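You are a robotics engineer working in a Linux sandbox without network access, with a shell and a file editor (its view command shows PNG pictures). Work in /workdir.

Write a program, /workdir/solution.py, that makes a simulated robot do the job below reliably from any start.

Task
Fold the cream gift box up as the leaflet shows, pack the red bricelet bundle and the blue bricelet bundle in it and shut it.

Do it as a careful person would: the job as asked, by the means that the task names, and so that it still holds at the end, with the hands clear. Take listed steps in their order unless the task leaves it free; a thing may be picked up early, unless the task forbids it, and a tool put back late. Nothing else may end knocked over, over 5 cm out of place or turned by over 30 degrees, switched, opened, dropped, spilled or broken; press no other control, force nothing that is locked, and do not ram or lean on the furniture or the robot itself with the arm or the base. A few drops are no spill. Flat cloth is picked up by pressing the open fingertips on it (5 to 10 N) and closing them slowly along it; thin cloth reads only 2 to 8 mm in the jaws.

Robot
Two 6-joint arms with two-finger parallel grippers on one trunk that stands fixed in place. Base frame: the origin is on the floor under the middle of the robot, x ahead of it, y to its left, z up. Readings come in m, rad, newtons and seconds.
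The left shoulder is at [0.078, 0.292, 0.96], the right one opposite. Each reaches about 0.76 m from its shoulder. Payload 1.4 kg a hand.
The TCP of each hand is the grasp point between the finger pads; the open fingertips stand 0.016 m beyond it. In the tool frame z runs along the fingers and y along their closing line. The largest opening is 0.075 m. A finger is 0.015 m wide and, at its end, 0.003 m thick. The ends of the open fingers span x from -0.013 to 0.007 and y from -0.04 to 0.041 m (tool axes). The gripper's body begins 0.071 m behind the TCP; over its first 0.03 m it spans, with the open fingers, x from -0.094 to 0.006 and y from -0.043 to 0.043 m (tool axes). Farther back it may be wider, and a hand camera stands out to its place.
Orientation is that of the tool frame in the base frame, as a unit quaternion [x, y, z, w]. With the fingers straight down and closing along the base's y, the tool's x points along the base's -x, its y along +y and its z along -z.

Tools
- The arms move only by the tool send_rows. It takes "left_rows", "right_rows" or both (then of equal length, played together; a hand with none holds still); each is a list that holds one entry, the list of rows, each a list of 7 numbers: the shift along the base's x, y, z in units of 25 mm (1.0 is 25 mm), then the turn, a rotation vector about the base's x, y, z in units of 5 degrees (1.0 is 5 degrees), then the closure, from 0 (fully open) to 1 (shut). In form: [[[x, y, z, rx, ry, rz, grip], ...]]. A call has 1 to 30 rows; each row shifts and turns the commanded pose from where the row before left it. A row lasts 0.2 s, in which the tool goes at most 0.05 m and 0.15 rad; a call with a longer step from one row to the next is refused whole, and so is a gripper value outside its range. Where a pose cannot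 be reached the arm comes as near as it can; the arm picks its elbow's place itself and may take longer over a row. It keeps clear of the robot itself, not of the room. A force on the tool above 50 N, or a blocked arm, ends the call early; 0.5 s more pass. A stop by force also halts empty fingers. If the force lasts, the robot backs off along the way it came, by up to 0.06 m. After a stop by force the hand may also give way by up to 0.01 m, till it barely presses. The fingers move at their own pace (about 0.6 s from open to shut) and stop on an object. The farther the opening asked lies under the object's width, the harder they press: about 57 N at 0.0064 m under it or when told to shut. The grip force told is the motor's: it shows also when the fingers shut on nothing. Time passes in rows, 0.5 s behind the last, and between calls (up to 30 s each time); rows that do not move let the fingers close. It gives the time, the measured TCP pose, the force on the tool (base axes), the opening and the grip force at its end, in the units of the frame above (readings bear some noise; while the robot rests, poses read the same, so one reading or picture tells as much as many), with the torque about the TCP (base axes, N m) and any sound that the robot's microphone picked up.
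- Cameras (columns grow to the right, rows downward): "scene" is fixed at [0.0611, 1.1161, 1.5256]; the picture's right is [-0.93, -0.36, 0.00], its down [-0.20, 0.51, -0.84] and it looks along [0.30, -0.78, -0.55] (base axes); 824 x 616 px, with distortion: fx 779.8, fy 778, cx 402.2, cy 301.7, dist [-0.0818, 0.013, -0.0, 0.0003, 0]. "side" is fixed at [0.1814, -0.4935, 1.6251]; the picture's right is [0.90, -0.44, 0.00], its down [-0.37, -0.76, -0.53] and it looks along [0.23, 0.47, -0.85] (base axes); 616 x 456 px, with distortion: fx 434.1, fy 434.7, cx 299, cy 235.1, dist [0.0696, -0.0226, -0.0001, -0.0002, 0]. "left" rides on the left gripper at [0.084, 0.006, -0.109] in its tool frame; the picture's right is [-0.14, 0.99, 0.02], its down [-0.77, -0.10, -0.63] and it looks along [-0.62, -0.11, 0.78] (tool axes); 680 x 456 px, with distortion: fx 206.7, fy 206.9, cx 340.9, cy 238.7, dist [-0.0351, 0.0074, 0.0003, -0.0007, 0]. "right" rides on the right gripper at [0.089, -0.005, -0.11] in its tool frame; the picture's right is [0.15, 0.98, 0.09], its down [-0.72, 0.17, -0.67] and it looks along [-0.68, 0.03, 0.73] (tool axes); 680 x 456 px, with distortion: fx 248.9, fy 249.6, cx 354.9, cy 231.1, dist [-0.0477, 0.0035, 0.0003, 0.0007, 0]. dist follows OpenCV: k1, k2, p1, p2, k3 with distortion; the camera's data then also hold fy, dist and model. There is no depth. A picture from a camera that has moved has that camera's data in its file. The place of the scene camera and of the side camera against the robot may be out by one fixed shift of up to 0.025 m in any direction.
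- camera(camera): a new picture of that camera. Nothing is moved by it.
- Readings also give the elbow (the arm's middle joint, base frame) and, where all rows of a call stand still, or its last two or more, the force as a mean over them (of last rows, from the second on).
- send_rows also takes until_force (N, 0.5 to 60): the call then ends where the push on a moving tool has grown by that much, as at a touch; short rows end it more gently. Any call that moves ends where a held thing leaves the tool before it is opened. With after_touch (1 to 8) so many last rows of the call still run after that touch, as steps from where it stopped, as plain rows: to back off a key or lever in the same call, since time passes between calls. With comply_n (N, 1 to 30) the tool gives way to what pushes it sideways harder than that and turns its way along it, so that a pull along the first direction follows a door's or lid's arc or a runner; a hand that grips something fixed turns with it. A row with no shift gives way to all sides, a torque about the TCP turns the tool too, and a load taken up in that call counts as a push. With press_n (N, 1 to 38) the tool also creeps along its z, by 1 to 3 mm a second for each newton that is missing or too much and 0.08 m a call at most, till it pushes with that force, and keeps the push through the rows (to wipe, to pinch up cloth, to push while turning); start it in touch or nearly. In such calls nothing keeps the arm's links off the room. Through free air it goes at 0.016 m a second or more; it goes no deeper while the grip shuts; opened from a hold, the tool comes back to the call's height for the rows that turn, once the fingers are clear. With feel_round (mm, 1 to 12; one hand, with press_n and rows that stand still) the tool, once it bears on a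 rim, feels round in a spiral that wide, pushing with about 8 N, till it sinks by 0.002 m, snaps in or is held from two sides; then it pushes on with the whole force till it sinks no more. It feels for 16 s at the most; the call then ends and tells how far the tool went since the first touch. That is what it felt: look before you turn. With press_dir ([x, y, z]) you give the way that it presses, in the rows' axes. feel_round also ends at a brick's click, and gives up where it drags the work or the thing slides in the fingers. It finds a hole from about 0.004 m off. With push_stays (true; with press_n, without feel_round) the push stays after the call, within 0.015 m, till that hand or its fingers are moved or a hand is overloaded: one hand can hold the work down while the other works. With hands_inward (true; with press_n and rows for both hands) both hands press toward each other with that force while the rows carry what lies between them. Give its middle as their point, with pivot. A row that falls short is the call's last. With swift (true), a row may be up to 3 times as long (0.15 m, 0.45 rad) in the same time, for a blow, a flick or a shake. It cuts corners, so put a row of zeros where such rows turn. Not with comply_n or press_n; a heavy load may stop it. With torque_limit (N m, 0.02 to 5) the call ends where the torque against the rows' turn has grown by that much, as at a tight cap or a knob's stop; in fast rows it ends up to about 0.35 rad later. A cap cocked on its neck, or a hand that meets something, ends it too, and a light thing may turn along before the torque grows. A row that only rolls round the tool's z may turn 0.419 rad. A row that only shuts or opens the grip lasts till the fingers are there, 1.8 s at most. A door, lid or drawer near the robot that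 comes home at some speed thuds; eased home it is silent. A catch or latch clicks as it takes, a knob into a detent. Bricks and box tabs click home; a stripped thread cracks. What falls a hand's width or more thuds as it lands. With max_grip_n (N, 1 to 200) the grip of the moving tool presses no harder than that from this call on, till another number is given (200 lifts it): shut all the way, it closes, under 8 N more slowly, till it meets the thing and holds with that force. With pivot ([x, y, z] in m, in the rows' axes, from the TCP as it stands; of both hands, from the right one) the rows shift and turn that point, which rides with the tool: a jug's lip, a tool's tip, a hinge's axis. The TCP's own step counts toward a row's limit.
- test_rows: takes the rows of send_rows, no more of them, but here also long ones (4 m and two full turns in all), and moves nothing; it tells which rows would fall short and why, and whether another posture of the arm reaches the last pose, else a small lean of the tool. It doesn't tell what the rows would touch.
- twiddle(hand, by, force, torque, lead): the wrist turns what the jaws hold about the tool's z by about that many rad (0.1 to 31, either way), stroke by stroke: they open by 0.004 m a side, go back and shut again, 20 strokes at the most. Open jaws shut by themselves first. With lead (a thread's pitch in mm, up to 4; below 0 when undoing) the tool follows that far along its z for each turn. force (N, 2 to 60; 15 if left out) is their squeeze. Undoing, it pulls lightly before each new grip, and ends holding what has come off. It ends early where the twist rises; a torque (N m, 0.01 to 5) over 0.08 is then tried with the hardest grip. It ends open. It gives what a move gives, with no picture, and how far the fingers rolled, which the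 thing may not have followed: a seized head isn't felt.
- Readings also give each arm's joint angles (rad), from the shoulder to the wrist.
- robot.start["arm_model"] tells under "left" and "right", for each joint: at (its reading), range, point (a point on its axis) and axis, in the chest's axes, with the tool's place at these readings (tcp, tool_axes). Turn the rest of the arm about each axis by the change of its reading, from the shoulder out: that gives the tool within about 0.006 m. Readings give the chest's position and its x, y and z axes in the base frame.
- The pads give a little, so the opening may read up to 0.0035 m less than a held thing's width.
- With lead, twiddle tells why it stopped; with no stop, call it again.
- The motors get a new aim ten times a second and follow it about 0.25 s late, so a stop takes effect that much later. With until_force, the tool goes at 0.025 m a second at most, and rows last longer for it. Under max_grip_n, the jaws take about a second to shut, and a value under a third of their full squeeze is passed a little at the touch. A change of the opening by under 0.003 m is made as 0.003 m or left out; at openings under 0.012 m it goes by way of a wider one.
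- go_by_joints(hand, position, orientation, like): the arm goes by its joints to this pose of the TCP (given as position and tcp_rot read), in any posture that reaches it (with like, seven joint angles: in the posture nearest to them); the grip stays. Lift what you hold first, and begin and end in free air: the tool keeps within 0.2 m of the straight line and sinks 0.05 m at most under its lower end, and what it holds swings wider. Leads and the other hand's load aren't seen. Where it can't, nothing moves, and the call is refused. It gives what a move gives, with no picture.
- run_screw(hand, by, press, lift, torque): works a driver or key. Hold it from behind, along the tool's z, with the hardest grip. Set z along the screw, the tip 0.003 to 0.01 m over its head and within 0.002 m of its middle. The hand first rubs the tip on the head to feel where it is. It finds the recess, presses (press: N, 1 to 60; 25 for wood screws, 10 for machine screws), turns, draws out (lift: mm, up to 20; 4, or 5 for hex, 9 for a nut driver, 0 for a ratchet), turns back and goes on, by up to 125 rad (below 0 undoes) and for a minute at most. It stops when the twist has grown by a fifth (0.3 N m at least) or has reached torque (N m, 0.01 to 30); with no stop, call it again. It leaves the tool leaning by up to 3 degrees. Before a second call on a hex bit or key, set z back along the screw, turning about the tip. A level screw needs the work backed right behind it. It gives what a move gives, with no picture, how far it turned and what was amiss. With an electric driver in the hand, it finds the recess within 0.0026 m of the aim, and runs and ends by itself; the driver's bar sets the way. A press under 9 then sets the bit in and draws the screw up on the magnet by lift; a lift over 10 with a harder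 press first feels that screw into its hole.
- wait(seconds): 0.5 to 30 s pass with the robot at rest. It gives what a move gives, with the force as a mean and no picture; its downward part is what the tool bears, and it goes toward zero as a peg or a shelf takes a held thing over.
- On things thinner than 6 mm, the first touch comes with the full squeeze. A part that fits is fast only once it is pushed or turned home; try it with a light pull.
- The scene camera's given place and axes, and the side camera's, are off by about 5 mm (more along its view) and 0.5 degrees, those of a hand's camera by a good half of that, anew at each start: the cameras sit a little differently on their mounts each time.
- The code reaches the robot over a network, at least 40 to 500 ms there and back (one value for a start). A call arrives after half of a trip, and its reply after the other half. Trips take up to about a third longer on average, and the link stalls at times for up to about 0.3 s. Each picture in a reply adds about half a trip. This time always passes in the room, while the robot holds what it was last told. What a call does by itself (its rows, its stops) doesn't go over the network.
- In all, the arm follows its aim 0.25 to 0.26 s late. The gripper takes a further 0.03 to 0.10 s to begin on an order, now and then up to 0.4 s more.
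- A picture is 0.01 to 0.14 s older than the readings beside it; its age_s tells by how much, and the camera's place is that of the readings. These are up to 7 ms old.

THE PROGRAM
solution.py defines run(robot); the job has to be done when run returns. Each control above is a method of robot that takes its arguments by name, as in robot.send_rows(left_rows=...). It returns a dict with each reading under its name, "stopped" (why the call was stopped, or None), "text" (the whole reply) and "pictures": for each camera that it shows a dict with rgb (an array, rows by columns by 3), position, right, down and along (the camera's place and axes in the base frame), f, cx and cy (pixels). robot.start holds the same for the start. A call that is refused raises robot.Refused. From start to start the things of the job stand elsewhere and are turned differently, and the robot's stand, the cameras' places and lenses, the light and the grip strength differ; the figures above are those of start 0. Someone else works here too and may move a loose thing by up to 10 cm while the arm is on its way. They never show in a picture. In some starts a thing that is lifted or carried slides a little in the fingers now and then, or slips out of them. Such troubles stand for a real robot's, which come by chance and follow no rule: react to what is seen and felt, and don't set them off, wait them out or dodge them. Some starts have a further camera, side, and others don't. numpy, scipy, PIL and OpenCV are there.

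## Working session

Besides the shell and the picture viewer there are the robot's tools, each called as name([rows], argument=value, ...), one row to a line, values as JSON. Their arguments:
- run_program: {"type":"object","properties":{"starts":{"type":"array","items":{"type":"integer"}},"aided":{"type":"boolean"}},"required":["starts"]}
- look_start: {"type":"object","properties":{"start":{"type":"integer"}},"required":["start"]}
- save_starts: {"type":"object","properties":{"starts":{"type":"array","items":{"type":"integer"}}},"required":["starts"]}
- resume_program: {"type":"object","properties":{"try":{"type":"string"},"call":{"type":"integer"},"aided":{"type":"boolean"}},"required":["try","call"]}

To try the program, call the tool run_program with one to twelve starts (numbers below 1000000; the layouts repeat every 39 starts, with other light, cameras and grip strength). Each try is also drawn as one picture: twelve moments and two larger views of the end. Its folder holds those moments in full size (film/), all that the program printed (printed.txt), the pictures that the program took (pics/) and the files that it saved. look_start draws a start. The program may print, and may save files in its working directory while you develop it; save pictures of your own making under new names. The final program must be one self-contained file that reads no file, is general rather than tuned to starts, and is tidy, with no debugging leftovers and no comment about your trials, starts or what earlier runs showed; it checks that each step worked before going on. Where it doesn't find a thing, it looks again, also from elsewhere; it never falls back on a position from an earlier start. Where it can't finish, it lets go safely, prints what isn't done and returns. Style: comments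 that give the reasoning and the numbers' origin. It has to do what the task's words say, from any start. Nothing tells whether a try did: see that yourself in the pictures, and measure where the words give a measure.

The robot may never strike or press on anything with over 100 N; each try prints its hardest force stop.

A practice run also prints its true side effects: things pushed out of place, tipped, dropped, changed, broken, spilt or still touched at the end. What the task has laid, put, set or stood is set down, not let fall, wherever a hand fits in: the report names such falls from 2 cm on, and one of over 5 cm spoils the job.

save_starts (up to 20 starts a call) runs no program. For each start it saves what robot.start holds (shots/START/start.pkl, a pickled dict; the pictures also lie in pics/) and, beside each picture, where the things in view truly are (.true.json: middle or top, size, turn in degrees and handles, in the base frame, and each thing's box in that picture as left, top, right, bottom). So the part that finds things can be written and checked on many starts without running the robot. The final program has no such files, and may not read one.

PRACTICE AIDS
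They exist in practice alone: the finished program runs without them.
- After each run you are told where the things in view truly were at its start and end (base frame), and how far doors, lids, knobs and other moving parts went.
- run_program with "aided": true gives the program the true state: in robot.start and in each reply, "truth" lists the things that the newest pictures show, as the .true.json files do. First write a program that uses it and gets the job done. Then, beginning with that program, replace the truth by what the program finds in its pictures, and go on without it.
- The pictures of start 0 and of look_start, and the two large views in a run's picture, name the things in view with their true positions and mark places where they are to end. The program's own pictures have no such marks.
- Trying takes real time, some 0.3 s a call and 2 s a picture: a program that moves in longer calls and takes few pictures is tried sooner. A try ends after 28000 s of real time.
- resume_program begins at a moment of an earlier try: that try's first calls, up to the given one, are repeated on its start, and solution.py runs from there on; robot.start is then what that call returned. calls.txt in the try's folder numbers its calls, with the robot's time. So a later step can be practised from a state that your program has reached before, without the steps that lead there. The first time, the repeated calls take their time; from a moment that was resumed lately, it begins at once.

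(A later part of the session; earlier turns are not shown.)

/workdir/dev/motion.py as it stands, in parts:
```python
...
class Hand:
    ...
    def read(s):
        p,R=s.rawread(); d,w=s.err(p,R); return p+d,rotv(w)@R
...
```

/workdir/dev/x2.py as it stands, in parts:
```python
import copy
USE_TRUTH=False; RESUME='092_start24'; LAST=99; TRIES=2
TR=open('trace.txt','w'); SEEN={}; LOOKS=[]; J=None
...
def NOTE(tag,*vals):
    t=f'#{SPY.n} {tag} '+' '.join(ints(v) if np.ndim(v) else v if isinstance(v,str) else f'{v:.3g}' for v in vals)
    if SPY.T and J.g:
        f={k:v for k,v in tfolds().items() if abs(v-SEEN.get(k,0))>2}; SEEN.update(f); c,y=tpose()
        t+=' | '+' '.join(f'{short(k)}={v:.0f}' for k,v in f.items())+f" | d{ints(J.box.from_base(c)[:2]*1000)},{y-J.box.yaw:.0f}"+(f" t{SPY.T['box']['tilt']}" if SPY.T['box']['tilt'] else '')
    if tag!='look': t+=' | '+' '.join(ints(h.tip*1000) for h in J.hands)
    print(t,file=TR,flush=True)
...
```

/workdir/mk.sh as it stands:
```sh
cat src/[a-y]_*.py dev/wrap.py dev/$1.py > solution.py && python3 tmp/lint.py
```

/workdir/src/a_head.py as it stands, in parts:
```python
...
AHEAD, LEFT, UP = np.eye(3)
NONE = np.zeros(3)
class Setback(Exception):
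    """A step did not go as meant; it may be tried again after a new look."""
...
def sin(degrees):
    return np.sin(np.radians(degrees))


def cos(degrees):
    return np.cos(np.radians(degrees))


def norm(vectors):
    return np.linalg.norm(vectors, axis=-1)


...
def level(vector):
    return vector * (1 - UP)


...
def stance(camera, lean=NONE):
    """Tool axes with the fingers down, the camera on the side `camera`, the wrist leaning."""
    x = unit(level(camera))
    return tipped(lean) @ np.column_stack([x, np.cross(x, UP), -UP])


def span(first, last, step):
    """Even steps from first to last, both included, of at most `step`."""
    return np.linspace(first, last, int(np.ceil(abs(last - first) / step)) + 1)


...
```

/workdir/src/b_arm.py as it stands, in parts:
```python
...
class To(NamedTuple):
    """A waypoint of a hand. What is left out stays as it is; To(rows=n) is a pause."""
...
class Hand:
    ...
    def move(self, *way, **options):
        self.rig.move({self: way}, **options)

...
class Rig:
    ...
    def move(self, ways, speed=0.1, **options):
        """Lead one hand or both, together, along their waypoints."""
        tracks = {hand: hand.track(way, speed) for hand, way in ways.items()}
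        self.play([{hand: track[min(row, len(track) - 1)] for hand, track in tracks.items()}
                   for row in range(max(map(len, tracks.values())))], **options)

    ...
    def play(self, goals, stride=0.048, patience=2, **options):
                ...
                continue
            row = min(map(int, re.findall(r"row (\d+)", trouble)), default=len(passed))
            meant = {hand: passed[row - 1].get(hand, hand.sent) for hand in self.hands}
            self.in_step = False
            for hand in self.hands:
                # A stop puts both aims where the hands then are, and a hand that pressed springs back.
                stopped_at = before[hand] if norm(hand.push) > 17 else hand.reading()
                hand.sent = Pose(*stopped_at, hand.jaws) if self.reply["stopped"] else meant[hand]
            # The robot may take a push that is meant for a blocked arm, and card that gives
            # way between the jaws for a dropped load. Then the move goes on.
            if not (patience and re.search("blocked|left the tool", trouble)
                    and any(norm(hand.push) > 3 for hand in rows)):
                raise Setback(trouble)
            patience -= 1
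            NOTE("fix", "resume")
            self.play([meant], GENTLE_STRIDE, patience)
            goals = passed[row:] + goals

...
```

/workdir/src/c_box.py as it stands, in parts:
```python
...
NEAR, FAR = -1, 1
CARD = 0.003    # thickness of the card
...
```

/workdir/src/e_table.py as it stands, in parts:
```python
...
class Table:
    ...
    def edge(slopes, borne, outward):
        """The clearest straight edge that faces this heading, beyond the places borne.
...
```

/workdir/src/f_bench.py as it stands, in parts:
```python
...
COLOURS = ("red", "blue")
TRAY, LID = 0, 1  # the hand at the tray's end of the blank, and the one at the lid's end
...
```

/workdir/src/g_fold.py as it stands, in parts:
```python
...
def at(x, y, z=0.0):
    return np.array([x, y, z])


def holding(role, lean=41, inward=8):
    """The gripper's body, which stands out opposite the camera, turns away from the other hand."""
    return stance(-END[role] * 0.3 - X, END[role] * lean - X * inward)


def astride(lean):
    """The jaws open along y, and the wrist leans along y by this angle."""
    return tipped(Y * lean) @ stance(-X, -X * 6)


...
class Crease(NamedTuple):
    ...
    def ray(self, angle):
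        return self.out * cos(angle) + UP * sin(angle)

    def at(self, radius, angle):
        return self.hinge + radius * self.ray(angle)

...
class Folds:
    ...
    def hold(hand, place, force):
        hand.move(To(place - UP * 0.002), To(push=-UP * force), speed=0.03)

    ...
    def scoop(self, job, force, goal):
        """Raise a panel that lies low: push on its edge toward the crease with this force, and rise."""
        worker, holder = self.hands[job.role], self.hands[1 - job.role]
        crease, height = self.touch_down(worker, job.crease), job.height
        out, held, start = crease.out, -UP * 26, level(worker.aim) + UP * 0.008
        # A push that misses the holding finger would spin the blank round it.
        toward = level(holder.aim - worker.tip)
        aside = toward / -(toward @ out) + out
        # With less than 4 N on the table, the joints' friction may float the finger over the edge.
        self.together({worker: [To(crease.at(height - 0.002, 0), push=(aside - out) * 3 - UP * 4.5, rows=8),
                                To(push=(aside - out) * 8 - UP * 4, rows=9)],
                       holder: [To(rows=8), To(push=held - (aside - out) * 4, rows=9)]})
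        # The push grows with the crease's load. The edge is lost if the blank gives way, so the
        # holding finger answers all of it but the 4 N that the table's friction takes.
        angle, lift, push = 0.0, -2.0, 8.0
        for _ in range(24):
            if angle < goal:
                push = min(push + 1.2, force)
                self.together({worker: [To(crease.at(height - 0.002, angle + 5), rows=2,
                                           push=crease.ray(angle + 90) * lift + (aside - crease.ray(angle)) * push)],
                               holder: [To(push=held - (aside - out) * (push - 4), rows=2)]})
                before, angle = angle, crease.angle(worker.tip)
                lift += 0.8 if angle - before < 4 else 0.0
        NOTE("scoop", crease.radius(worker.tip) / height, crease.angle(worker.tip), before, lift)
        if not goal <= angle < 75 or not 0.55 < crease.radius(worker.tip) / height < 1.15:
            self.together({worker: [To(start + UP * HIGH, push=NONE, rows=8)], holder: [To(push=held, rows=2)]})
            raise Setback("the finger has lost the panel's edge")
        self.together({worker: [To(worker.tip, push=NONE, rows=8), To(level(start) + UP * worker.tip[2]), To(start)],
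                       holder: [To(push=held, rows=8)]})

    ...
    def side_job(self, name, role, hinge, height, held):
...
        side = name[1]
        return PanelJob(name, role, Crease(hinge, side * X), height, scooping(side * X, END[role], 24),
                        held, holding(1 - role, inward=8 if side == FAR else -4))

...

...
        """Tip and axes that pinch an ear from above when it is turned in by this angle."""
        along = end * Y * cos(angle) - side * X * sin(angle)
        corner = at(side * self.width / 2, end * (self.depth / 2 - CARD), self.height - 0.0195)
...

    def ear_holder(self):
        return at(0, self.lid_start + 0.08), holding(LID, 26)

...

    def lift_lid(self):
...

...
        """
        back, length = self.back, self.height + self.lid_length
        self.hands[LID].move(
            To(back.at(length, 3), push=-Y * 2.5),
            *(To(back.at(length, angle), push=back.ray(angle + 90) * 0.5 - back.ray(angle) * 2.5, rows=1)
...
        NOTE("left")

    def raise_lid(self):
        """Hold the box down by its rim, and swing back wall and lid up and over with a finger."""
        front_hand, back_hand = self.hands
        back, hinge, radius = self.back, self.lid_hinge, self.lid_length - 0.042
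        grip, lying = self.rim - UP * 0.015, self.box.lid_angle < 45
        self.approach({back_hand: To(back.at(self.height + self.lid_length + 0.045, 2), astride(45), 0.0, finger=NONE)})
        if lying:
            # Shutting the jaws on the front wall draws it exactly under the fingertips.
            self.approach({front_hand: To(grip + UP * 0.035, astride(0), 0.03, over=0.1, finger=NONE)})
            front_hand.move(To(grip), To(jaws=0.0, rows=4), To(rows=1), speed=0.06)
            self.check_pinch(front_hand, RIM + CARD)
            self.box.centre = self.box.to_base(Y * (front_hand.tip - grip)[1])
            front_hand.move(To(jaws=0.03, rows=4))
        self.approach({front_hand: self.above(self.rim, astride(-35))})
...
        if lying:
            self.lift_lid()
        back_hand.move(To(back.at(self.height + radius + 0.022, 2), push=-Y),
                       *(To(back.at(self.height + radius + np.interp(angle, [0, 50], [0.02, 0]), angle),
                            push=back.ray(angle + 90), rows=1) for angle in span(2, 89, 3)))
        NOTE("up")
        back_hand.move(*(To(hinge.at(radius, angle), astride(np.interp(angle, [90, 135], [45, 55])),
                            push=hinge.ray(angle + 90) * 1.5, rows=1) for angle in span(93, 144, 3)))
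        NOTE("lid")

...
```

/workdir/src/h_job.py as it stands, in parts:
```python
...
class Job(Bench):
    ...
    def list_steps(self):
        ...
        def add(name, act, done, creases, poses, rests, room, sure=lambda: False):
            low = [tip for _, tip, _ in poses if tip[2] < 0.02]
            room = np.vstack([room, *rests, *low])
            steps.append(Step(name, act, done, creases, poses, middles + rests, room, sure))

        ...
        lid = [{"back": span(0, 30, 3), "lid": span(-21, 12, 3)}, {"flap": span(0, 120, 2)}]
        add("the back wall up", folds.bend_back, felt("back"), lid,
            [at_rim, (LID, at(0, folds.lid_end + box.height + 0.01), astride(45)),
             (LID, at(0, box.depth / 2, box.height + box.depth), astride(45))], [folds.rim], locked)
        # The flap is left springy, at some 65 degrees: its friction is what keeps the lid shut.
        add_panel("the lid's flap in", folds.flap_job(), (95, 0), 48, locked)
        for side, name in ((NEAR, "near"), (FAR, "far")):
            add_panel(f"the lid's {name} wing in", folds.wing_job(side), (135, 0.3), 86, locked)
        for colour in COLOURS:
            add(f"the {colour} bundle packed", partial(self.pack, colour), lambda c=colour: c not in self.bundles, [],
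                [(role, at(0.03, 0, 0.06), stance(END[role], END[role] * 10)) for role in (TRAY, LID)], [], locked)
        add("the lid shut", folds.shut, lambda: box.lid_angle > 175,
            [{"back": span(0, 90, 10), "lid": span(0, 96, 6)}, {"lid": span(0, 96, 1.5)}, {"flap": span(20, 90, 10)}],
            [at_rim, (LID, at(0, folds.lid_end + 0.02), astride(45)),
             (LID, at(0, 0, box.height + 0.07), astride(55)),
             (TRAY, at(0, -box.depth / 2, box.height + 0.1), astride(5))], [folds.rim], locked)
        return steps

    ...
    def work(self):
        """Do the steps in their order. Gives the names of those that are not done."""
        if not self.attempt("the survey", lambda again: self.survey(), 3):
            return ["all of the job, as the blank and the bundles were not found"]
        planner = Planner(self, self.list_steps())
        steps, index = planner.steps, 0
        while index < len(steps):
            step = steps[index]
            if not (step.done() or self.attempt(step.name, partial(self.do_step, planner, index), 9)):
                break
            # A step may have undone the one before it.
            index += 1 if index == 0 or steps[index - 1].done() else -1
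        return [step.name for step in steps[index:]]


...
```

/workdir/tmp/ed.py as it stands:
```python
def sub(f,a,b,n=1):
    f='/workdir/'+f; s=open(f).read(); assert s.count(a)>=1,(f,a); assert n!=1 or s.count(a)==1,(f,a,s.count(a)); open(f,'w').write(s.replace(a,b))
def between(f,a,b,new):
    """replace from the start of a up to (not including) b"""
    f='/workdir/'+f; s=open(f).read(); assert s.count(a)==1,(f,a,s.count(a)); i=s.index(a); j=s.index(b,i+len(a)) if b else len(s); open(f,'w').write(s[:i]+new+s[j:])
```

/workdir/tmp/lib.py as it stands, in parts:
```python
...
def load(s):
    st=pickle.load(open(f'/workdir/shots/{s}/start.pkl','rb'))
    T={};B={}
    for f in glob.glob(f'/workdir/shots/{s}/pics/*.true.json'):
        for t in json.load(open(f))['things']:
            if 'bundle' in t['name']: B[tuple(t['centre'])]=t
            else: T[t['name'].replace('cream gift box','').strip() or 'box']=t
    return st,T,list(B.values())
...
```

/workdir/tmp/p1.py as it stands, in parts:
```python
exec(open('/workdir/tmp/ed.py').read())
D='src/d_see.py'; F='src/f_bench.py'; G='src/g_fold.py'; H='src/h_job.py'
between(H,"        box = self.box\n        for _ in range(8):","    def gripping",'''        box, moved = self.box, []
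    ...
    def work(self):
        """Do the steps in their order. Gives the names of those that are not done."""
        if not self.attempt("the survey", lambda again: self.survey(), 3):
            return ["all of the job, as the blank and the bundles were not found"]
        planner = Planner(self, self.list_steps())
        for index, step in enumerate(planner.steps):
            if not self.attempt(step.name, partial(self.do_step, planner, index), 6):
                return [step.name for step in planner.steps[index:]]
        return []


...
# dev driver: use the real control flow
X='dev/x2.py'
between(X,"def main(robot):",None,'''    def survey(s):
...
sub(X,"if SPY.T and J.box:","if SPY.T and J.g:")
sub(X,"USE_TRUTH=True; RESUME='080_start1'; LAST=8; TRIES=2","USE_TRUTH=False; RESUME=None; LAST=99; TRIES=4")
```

```bash
cd /workdir
python3 - <<'E'
exec(open('/workdir/tmp/ed.py').read())
f='src/g_fold.py'
sub(f,'''        """The hands cross when the far panel is folded, so the holding one has to lean more."""
''','''        """The hands stand one behind the other, so their wrists lean apart and away from each other."""
''')
sub(f,'holding(1 - role) if side == FAR else holding(1 - role, 39, -4))','holding(1 - role, inward=8 if side == FAR else -4))')
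sub(f,'''        if angle > 75 or not 0.55''','''        if not goal <= angle < 75 or not 0.55''')
between(f,'    def ear_pose(','    def ear_holder','''    def ear_pose(self, side, end, angle, radius=None):
        """Tip and axes that pinch an ear from above when it is turned in by this angle."""
        along = end * Y * cos(angle) - side * X * sin(angle)
        corner = at(side * self.width / 2, end * (self.depth / 2 - CARD), self.height - 0.0195)
        # At a far ear the fingers' wider side faces the corner, where it would jam.
        return corner + along * (radius or (0.047 if side == FAR else 0.04)), stance(side * along)

''')
between(f,'    def lift_lid(','    def raise_lid','''    def lift_lid(self):
        """Lift the lid by the foot of its flap and let it down slowly.

        Its crease's friction then keeps it at some 12 degrees, so that a finger gets under it.
        """
        back, length = self.back, self.height + self.lid_length
        self.hands[LID].move(
            To(back.at(length, 3), push=-Y * 2.5),
            *(To(back.at(length, angle), push=back.ray(angle + 90) * 0.5 - back.ray(angle) * 2.5, rows=1)
              for angle in np.r_[span(5, 50, 2), span(50, 14, 2)]), speed=0.05)
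        NOTE("lowered")
        self.hands[LID].move(To(back.at(length + 0.015, 13), push=NONE, rows=6), To(back.at(length + 0.03, 1)), speed=0.05)
        NOTE("left")

''')
sub(f,'''        self.hold(front_hand, self.rim, 10)
''','''        # The rim is narrow: the finger is set firmly on it before the push makes it skid outward.
        front_hand.move(To(self.rim + UP * 0.006), To(rows=1), speed=0.03)
        self.hold(front_hand, self.rim + level(self.rim - front_hand.tip) + at(0, 0.001, -0.003), 10)
        NOTE("held", (front_hand.tip - self.rim) * 1000)
''')
f='src/b_arm.py'
between(f,'''            # The robot may take a push that is meant''','''                raise Setback(trouble)''','''            # The robot may take a push that is meant for a blocked arm, and card that gives
            # way between the jaws for a dropped load. Then the move goes on.
            if not (patience and re.search("blocked|left the tool", trouble)
                    and any(norm(hand.push) > 3 for hand in rows)):
''')
sub('src/h_job.py','partial(self.do_step, planner, index), 6)','partial(self.do_step, planner, index), 9)')
sub('dev/x2.py',"RESUME=None; LAST=99; TRIES=4","RESUME='092_start24'; LAST=99; TRIES=2")
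E
sh mk.sh x2 | grep -v attr
```

```text
(no output)
```

resume_program(try="092_start24", call=651, aided=true)

```text
start 24: the program ran to its end; ended at 1388 s after 51 calls; force stops 0; side effects: none; picture: runs/093_start24/film.png
truly, at the start (base frame, m): cream gift box middle [0.555, 0.071, 0.738], turned 41.0 degrees; bricelet bundle middle [0.562, -0.37, 0.749], turned -112.0 degrees; cream gift box inside top [0.553, 0.073, 0.74], turned 41.0 degrees; bricelet bundle middle [0.497, 0.44, 0.749], turned -125.0 degrees; cream gift box left lid wing middle [0.34, 0.186, 0.738], turned to 0.0 degrees (shut 90.0, open 0.0); cream gift box lid middle [0.408, 0.24, 0.738], turned to 0.0 degrees (shut 90.0, open 0.0); cream gift box lid flap middle [0.339, 0.319, 0.738], turned to 0.0 degrees (shut 90.0, open 0.0); cream gift box left back ear middle [0.407, 0.094, 0.738], turned to 0.0 degrees (shut 90.0, open 0.0); cream gift box back wall middle [0.479, 0.158, 0.738], turned to -0.0 degrees (shut 90.0, open 0.0); cream gift box right lid wing middle [0.471, 0.3, 0.738], turned to 0.0 degrees (shut 90.0, open 0.0); cream gift box right back ear middle [0.553, 0.221, 0.738], turned to 0.0 degrees (shut 90.0, open 0.0); cream gift box left side middle [0.482, 0.008, 0.738], turned to 0.0 degrees (shut 90.0, open 0.0); cream gift box right side middle [0.628, 0.135, 0.738], turned to 0.0 degrees (shut 90.0, open 0.0); cream gift box left front ear middle [0.557, -0.079, 0.738], turned to -0.0 degrees (shut 90.0, open 0.0); cream gift box front wall middle [0.63, -0.015, 0.738], turned to -0.0 degrees (shut 90.0, open 0.0)
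truly, at the end (base frame, m): cream gift box middle [0.395, -0.03, 0.738], turned 0.0 degrees; cream gift box wall top middle [0.395, -0.119, 0.784], turned to 80.2 degrees (shut 90.0, open 0.0); cream gift box front wall middle [0.395, -0.122, 0.761], turned to 89.4 degrees (shut 90.0, open 0.0); cream gift box inner wall middle [0.395, -0.115, 0.762], turned to 98.8 degrees (shut 90.0, open 0.0); cream gift box lid flap middle [0.395, -0.111, 0.765], turned to 86.8 degrees (shut 90.0, open 0.0); cream gift box back wall middle [0.395, 0.063, 0.761], turned to 87.2 degrees (shut 90.0, open 0.0); cream gift box left side middle [0.321, -0.03, 0.761], turned to 89.9 degrees (shut 90.0, open 0.0); cream gift box left lid wing middle [0.328, -0.026, 0.766], turned to 99.5 degrees (shut 90.0, open 0.0); cream gift box lid middle [0.395, -0.023, 0.784], turned to 92.7 degrees (shut 90.0, open 0.0)
truly, parts that move: cream gift box left lid wing turns from 90 (shut) to 0 (open) degrees: 0 at the start, 0 to 172 on the way, 99.5 at the end; cream gift box lid turns from 90 (shut) to 0 (open) degrees: 0 at the start, -1.9 to 92.7 on the way, 92.7 at the end; cream gift box lid flap turns from 90 (shut) to 0 (open) degrees: 0 at the start, -47.3 to 112.1 on the way, 86.8 at the end; cream gift box left back ear turns from 90 (shut) to 0 (open) degrees: 0 at the start, -78.1 to 165 on the way, 89.4 at the end; cream gift box back wall turns from 90 (shut) to 0 (open) degrees: -0 at the start, -1.4 to 90.6 on the way, 87.2 at the end; cream gift box right lid wing turns from 90 (shut) to 0 (open) degrees: 0 at the start, 0 to 172 on the way, 99.2 at the end; cream gift box right back ear turns from 90 (shut) to 0 (open) degrees: 0 at the start, -77 to 151.7 on the way, 89.4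 at the end; cream gift box left side turns from 90 (shut) to 0 (open) degrees: 0 at the start, 0 to 160.6 on the way, 89.9 at the end
ALL DONE
```

```bash
cd /workdir && grep -v " bend " runs/093_start24/trace.txt | cut -c1-150
```

```text
== 14 the lid shut #651
#658 held -1,-1,-1 | front=91 rim=80 inner=99 flap=55 nW=90 nFE=90 nBE=92 nG=100 fW=90 fFE=90 fBE=86 fG=99 | d1,0,0 | -9,-90,44 -10,361,12
#660 lowered  |  | d1,0,0 | -9,-90,44 -10,302,60
#661 left  |  | d1,0,0 | -9,-90,44 -6,346,9
#663 up  | back=82 lid=9 | d1,0,0 | -9,-90,44 -7,96,186
#664 lid  | back=91 lid=51 | d1,0,0 | -9,-90,44 -9,-14,126
#665 straddle  | lid=55 | d1,0,0 | -7,-100,148 -9,-13,126
#686 in  |  | d1,0,0 | -6,-73,53 -4,93,35
#688 roll  | lid=88 flap=96 | d1,0,0 | -7,-78,52 -4,93,35
#689 free  | lid=92 flap=88 nBE=90 | d1,-3,0 | -11,-20,48 -8,129,31
#691 pressed  |  | d1,-3,0 | -11,-20,47 -8,129,31
#693 left  |  | d1,-3,0 | -13,-25,246 3,230,136
#700 look q0.68 397,-35,-1 back~90 lid~92 flap~90 |  | d1,1,0
#702 end  | front=89 rim=80 inner=99 back=87 lid=93 flap=87 nW=90 nFE=90 nBE=89 nG=100 fW=90 fFE=90 fBE=89 fG=99 | d1,1,0 | -93,-388,218 -102,456,215
  >> ALL DONE
```

View /workdir/runs/093_start24/film.png

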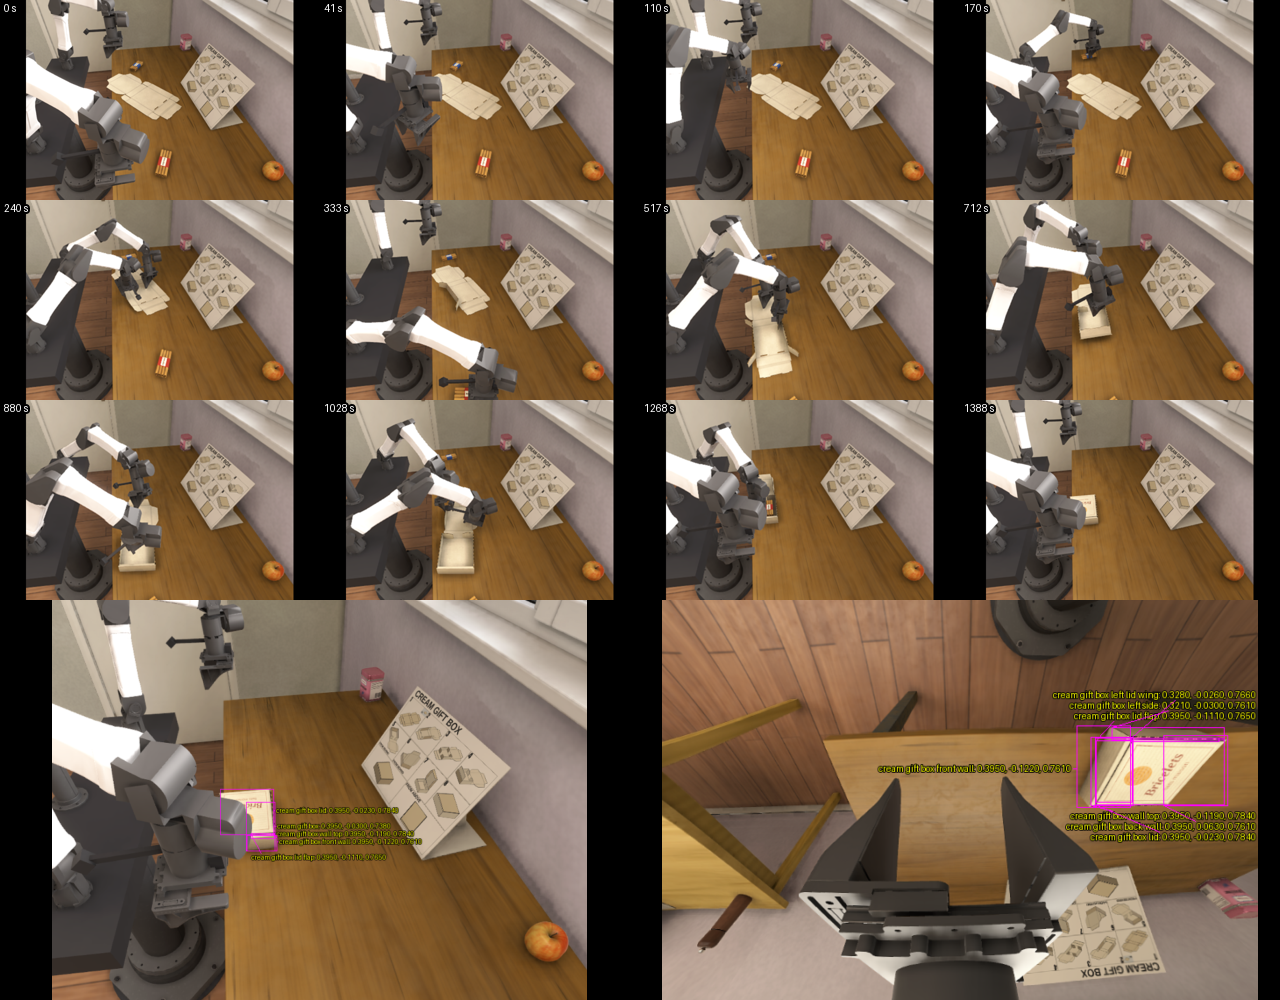

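```bash
cd /workdir && python3 - <<'E'
exec(open('/workdir/tmp/ed.py').read())
f='src/h_job.py'
sub(f,'''        for colour in COLOURS:
            add(f"the {colour} bundle packed"''','''        # The filled box is to stand well in from the table's edge.
        tray = list(box.pattern.panels["floor"].corners)
        for colour in COLOURS:
            add(f"the {colour} bundle packed"''')
sub(f,"for role in (TRAY, LID)], [], locked)","for role in (TRAY, LID)], tray, locked)")
sub(f,"box.height + 0.1), astride(5))], [folds.rim], locked)","box.height + 0.1), astride(5))], tray, locked)")
sub('dev/x2.py',"RESUME='092_start24'; LAST=99; TRIES=2","RESUME=None; LAST=99; TRIES=6")
E
sh mk.sh x2 | grep -v attr; cat tmp/sum.py; cd tmp; python3 t8.py
```

```text
# compact summary of traces: python3 tmp/sum.py 080 [081..]
import sys,glob,re
for pat in sys.argv[1:]:
  for d in sorted(glob.glob(f'/workdir/runs/{pat}*')):
    out=[]
    for l in open(d+'/trace.txt'):
        l=l.rstrip(); p=[x.strip() for x in l.split('|')]; w=l.split()
        if l.startswith('=='): out.append(f'[{w[1]}{w[-1]}]')
        elif 'HEARD' in l: out.append('click' if 'click' in l else l.strip())
        elif '>>' in l and 'approached as far' in l: out.append('!!')
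        elif w[1:3]==['fix','step'] or w[1:2]==['close'] and len(w[2])<6 and ',' in w[2]: pass
        elif '>>' in l: out.append('!!'+(l.split(': ',1)[-1] if 'short by' not in l else l[l.find('[')+2:][:5]+l[l.find('('):].split(' m and')[0]).replace('not yet as it should be','NY').replace('a move ended early','').replace("the finger has lost the panel's edge",'LOST').replace('the arm would meet the','MEET').strip())
        elif l[:1]!='#': pass
        elif w[1]=='survey': out.append(p[0].split(' ',2)[2])
        elif w[1]=='scoop': out.append('s'+w[3].split('.')[0])
        elif w[1]=='look':
            t=dict(x.split('=') for x in p[1].split()) if len(p)>1 else {}
            e=[f"{k}{v}"+(f"/{t[k]}" if k in t else '') for k,v in (x.split('~') for x in w if '~' in x)]
            dd=[int(x) for x in p[2].split()[0][1:].split(',')] if len(p)>2 else [0]
            q=float(w[2][1:])
            out.append(' '.join(e+([p[2]] if max(map(abs,dd))>4 else [])+([w[2]] if q<.25 else [])) or '.')
        elif w[1] in('close','grip','rake','packed','slip','fix'): out.append(w[1]+(w[2] if w[2]!='|' else ''))
    t=open(d+'/printed.txt').read()
    print(d.split('/')[-1],' '.join(out),t[t.find('Traceback'):] if 'Error' in t else '')
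0 A91s.s.s..s.......s.... | 1 s.A95s.s.........s.... | 2 A209s.s..........s.... | 3 A88s....s.......A96s.... | 4 A93s.A93s...s......s.s.s... | 5 A140s.A43s..s........s.... | 6 A97s.A93s..........s.... | 7 A260s.s.....s......... | 8 s.A94s..........A94s.... | 9 .A70s.....s......... | 10 s.A91s.....s.....s.... | 11 A90s...........A92s.... | 12 .s.....s.....s.... | 13 .A92s..........s.... | 14 .s.s.........s..RAKE1.4.. | 15 A122s.A89s.....s.....s.... | 16 A91s.A95ss.....s.....s.... | 17 A446ss.s.s.........s.... | 18 s.A95s.....s......... | 19 A191s.s..........A88s.... | 20 s...........ss.... | 21 s......s......... | 22 A92s.A91ss.....s.....s.... | 23 .A92s.........s..... | 24 s.A92s.....s.....s.... | 25 A104s.A90s.....s......... | 26 A225.s..........s.... | 27 A152s.A48s.....s......... | 28 A90s.A93s...s.......s.... | 29 A76ss.A92ss...s......s.s.s... | 30 A92ss...........s.... | 31 A95s.A91s..........s.... | 32 A130.A100s.....s......... | 33 .A40s.....s......... | 34 A125s.s.........A94s.s.s... | 35 A87A90s.s..........s.... | 36 s.A87s.....s.....s.... | 37 s.s.........A90s.s.s.RAKE4.5.. | 38 A142A98s.s........s..ss.... | 
```

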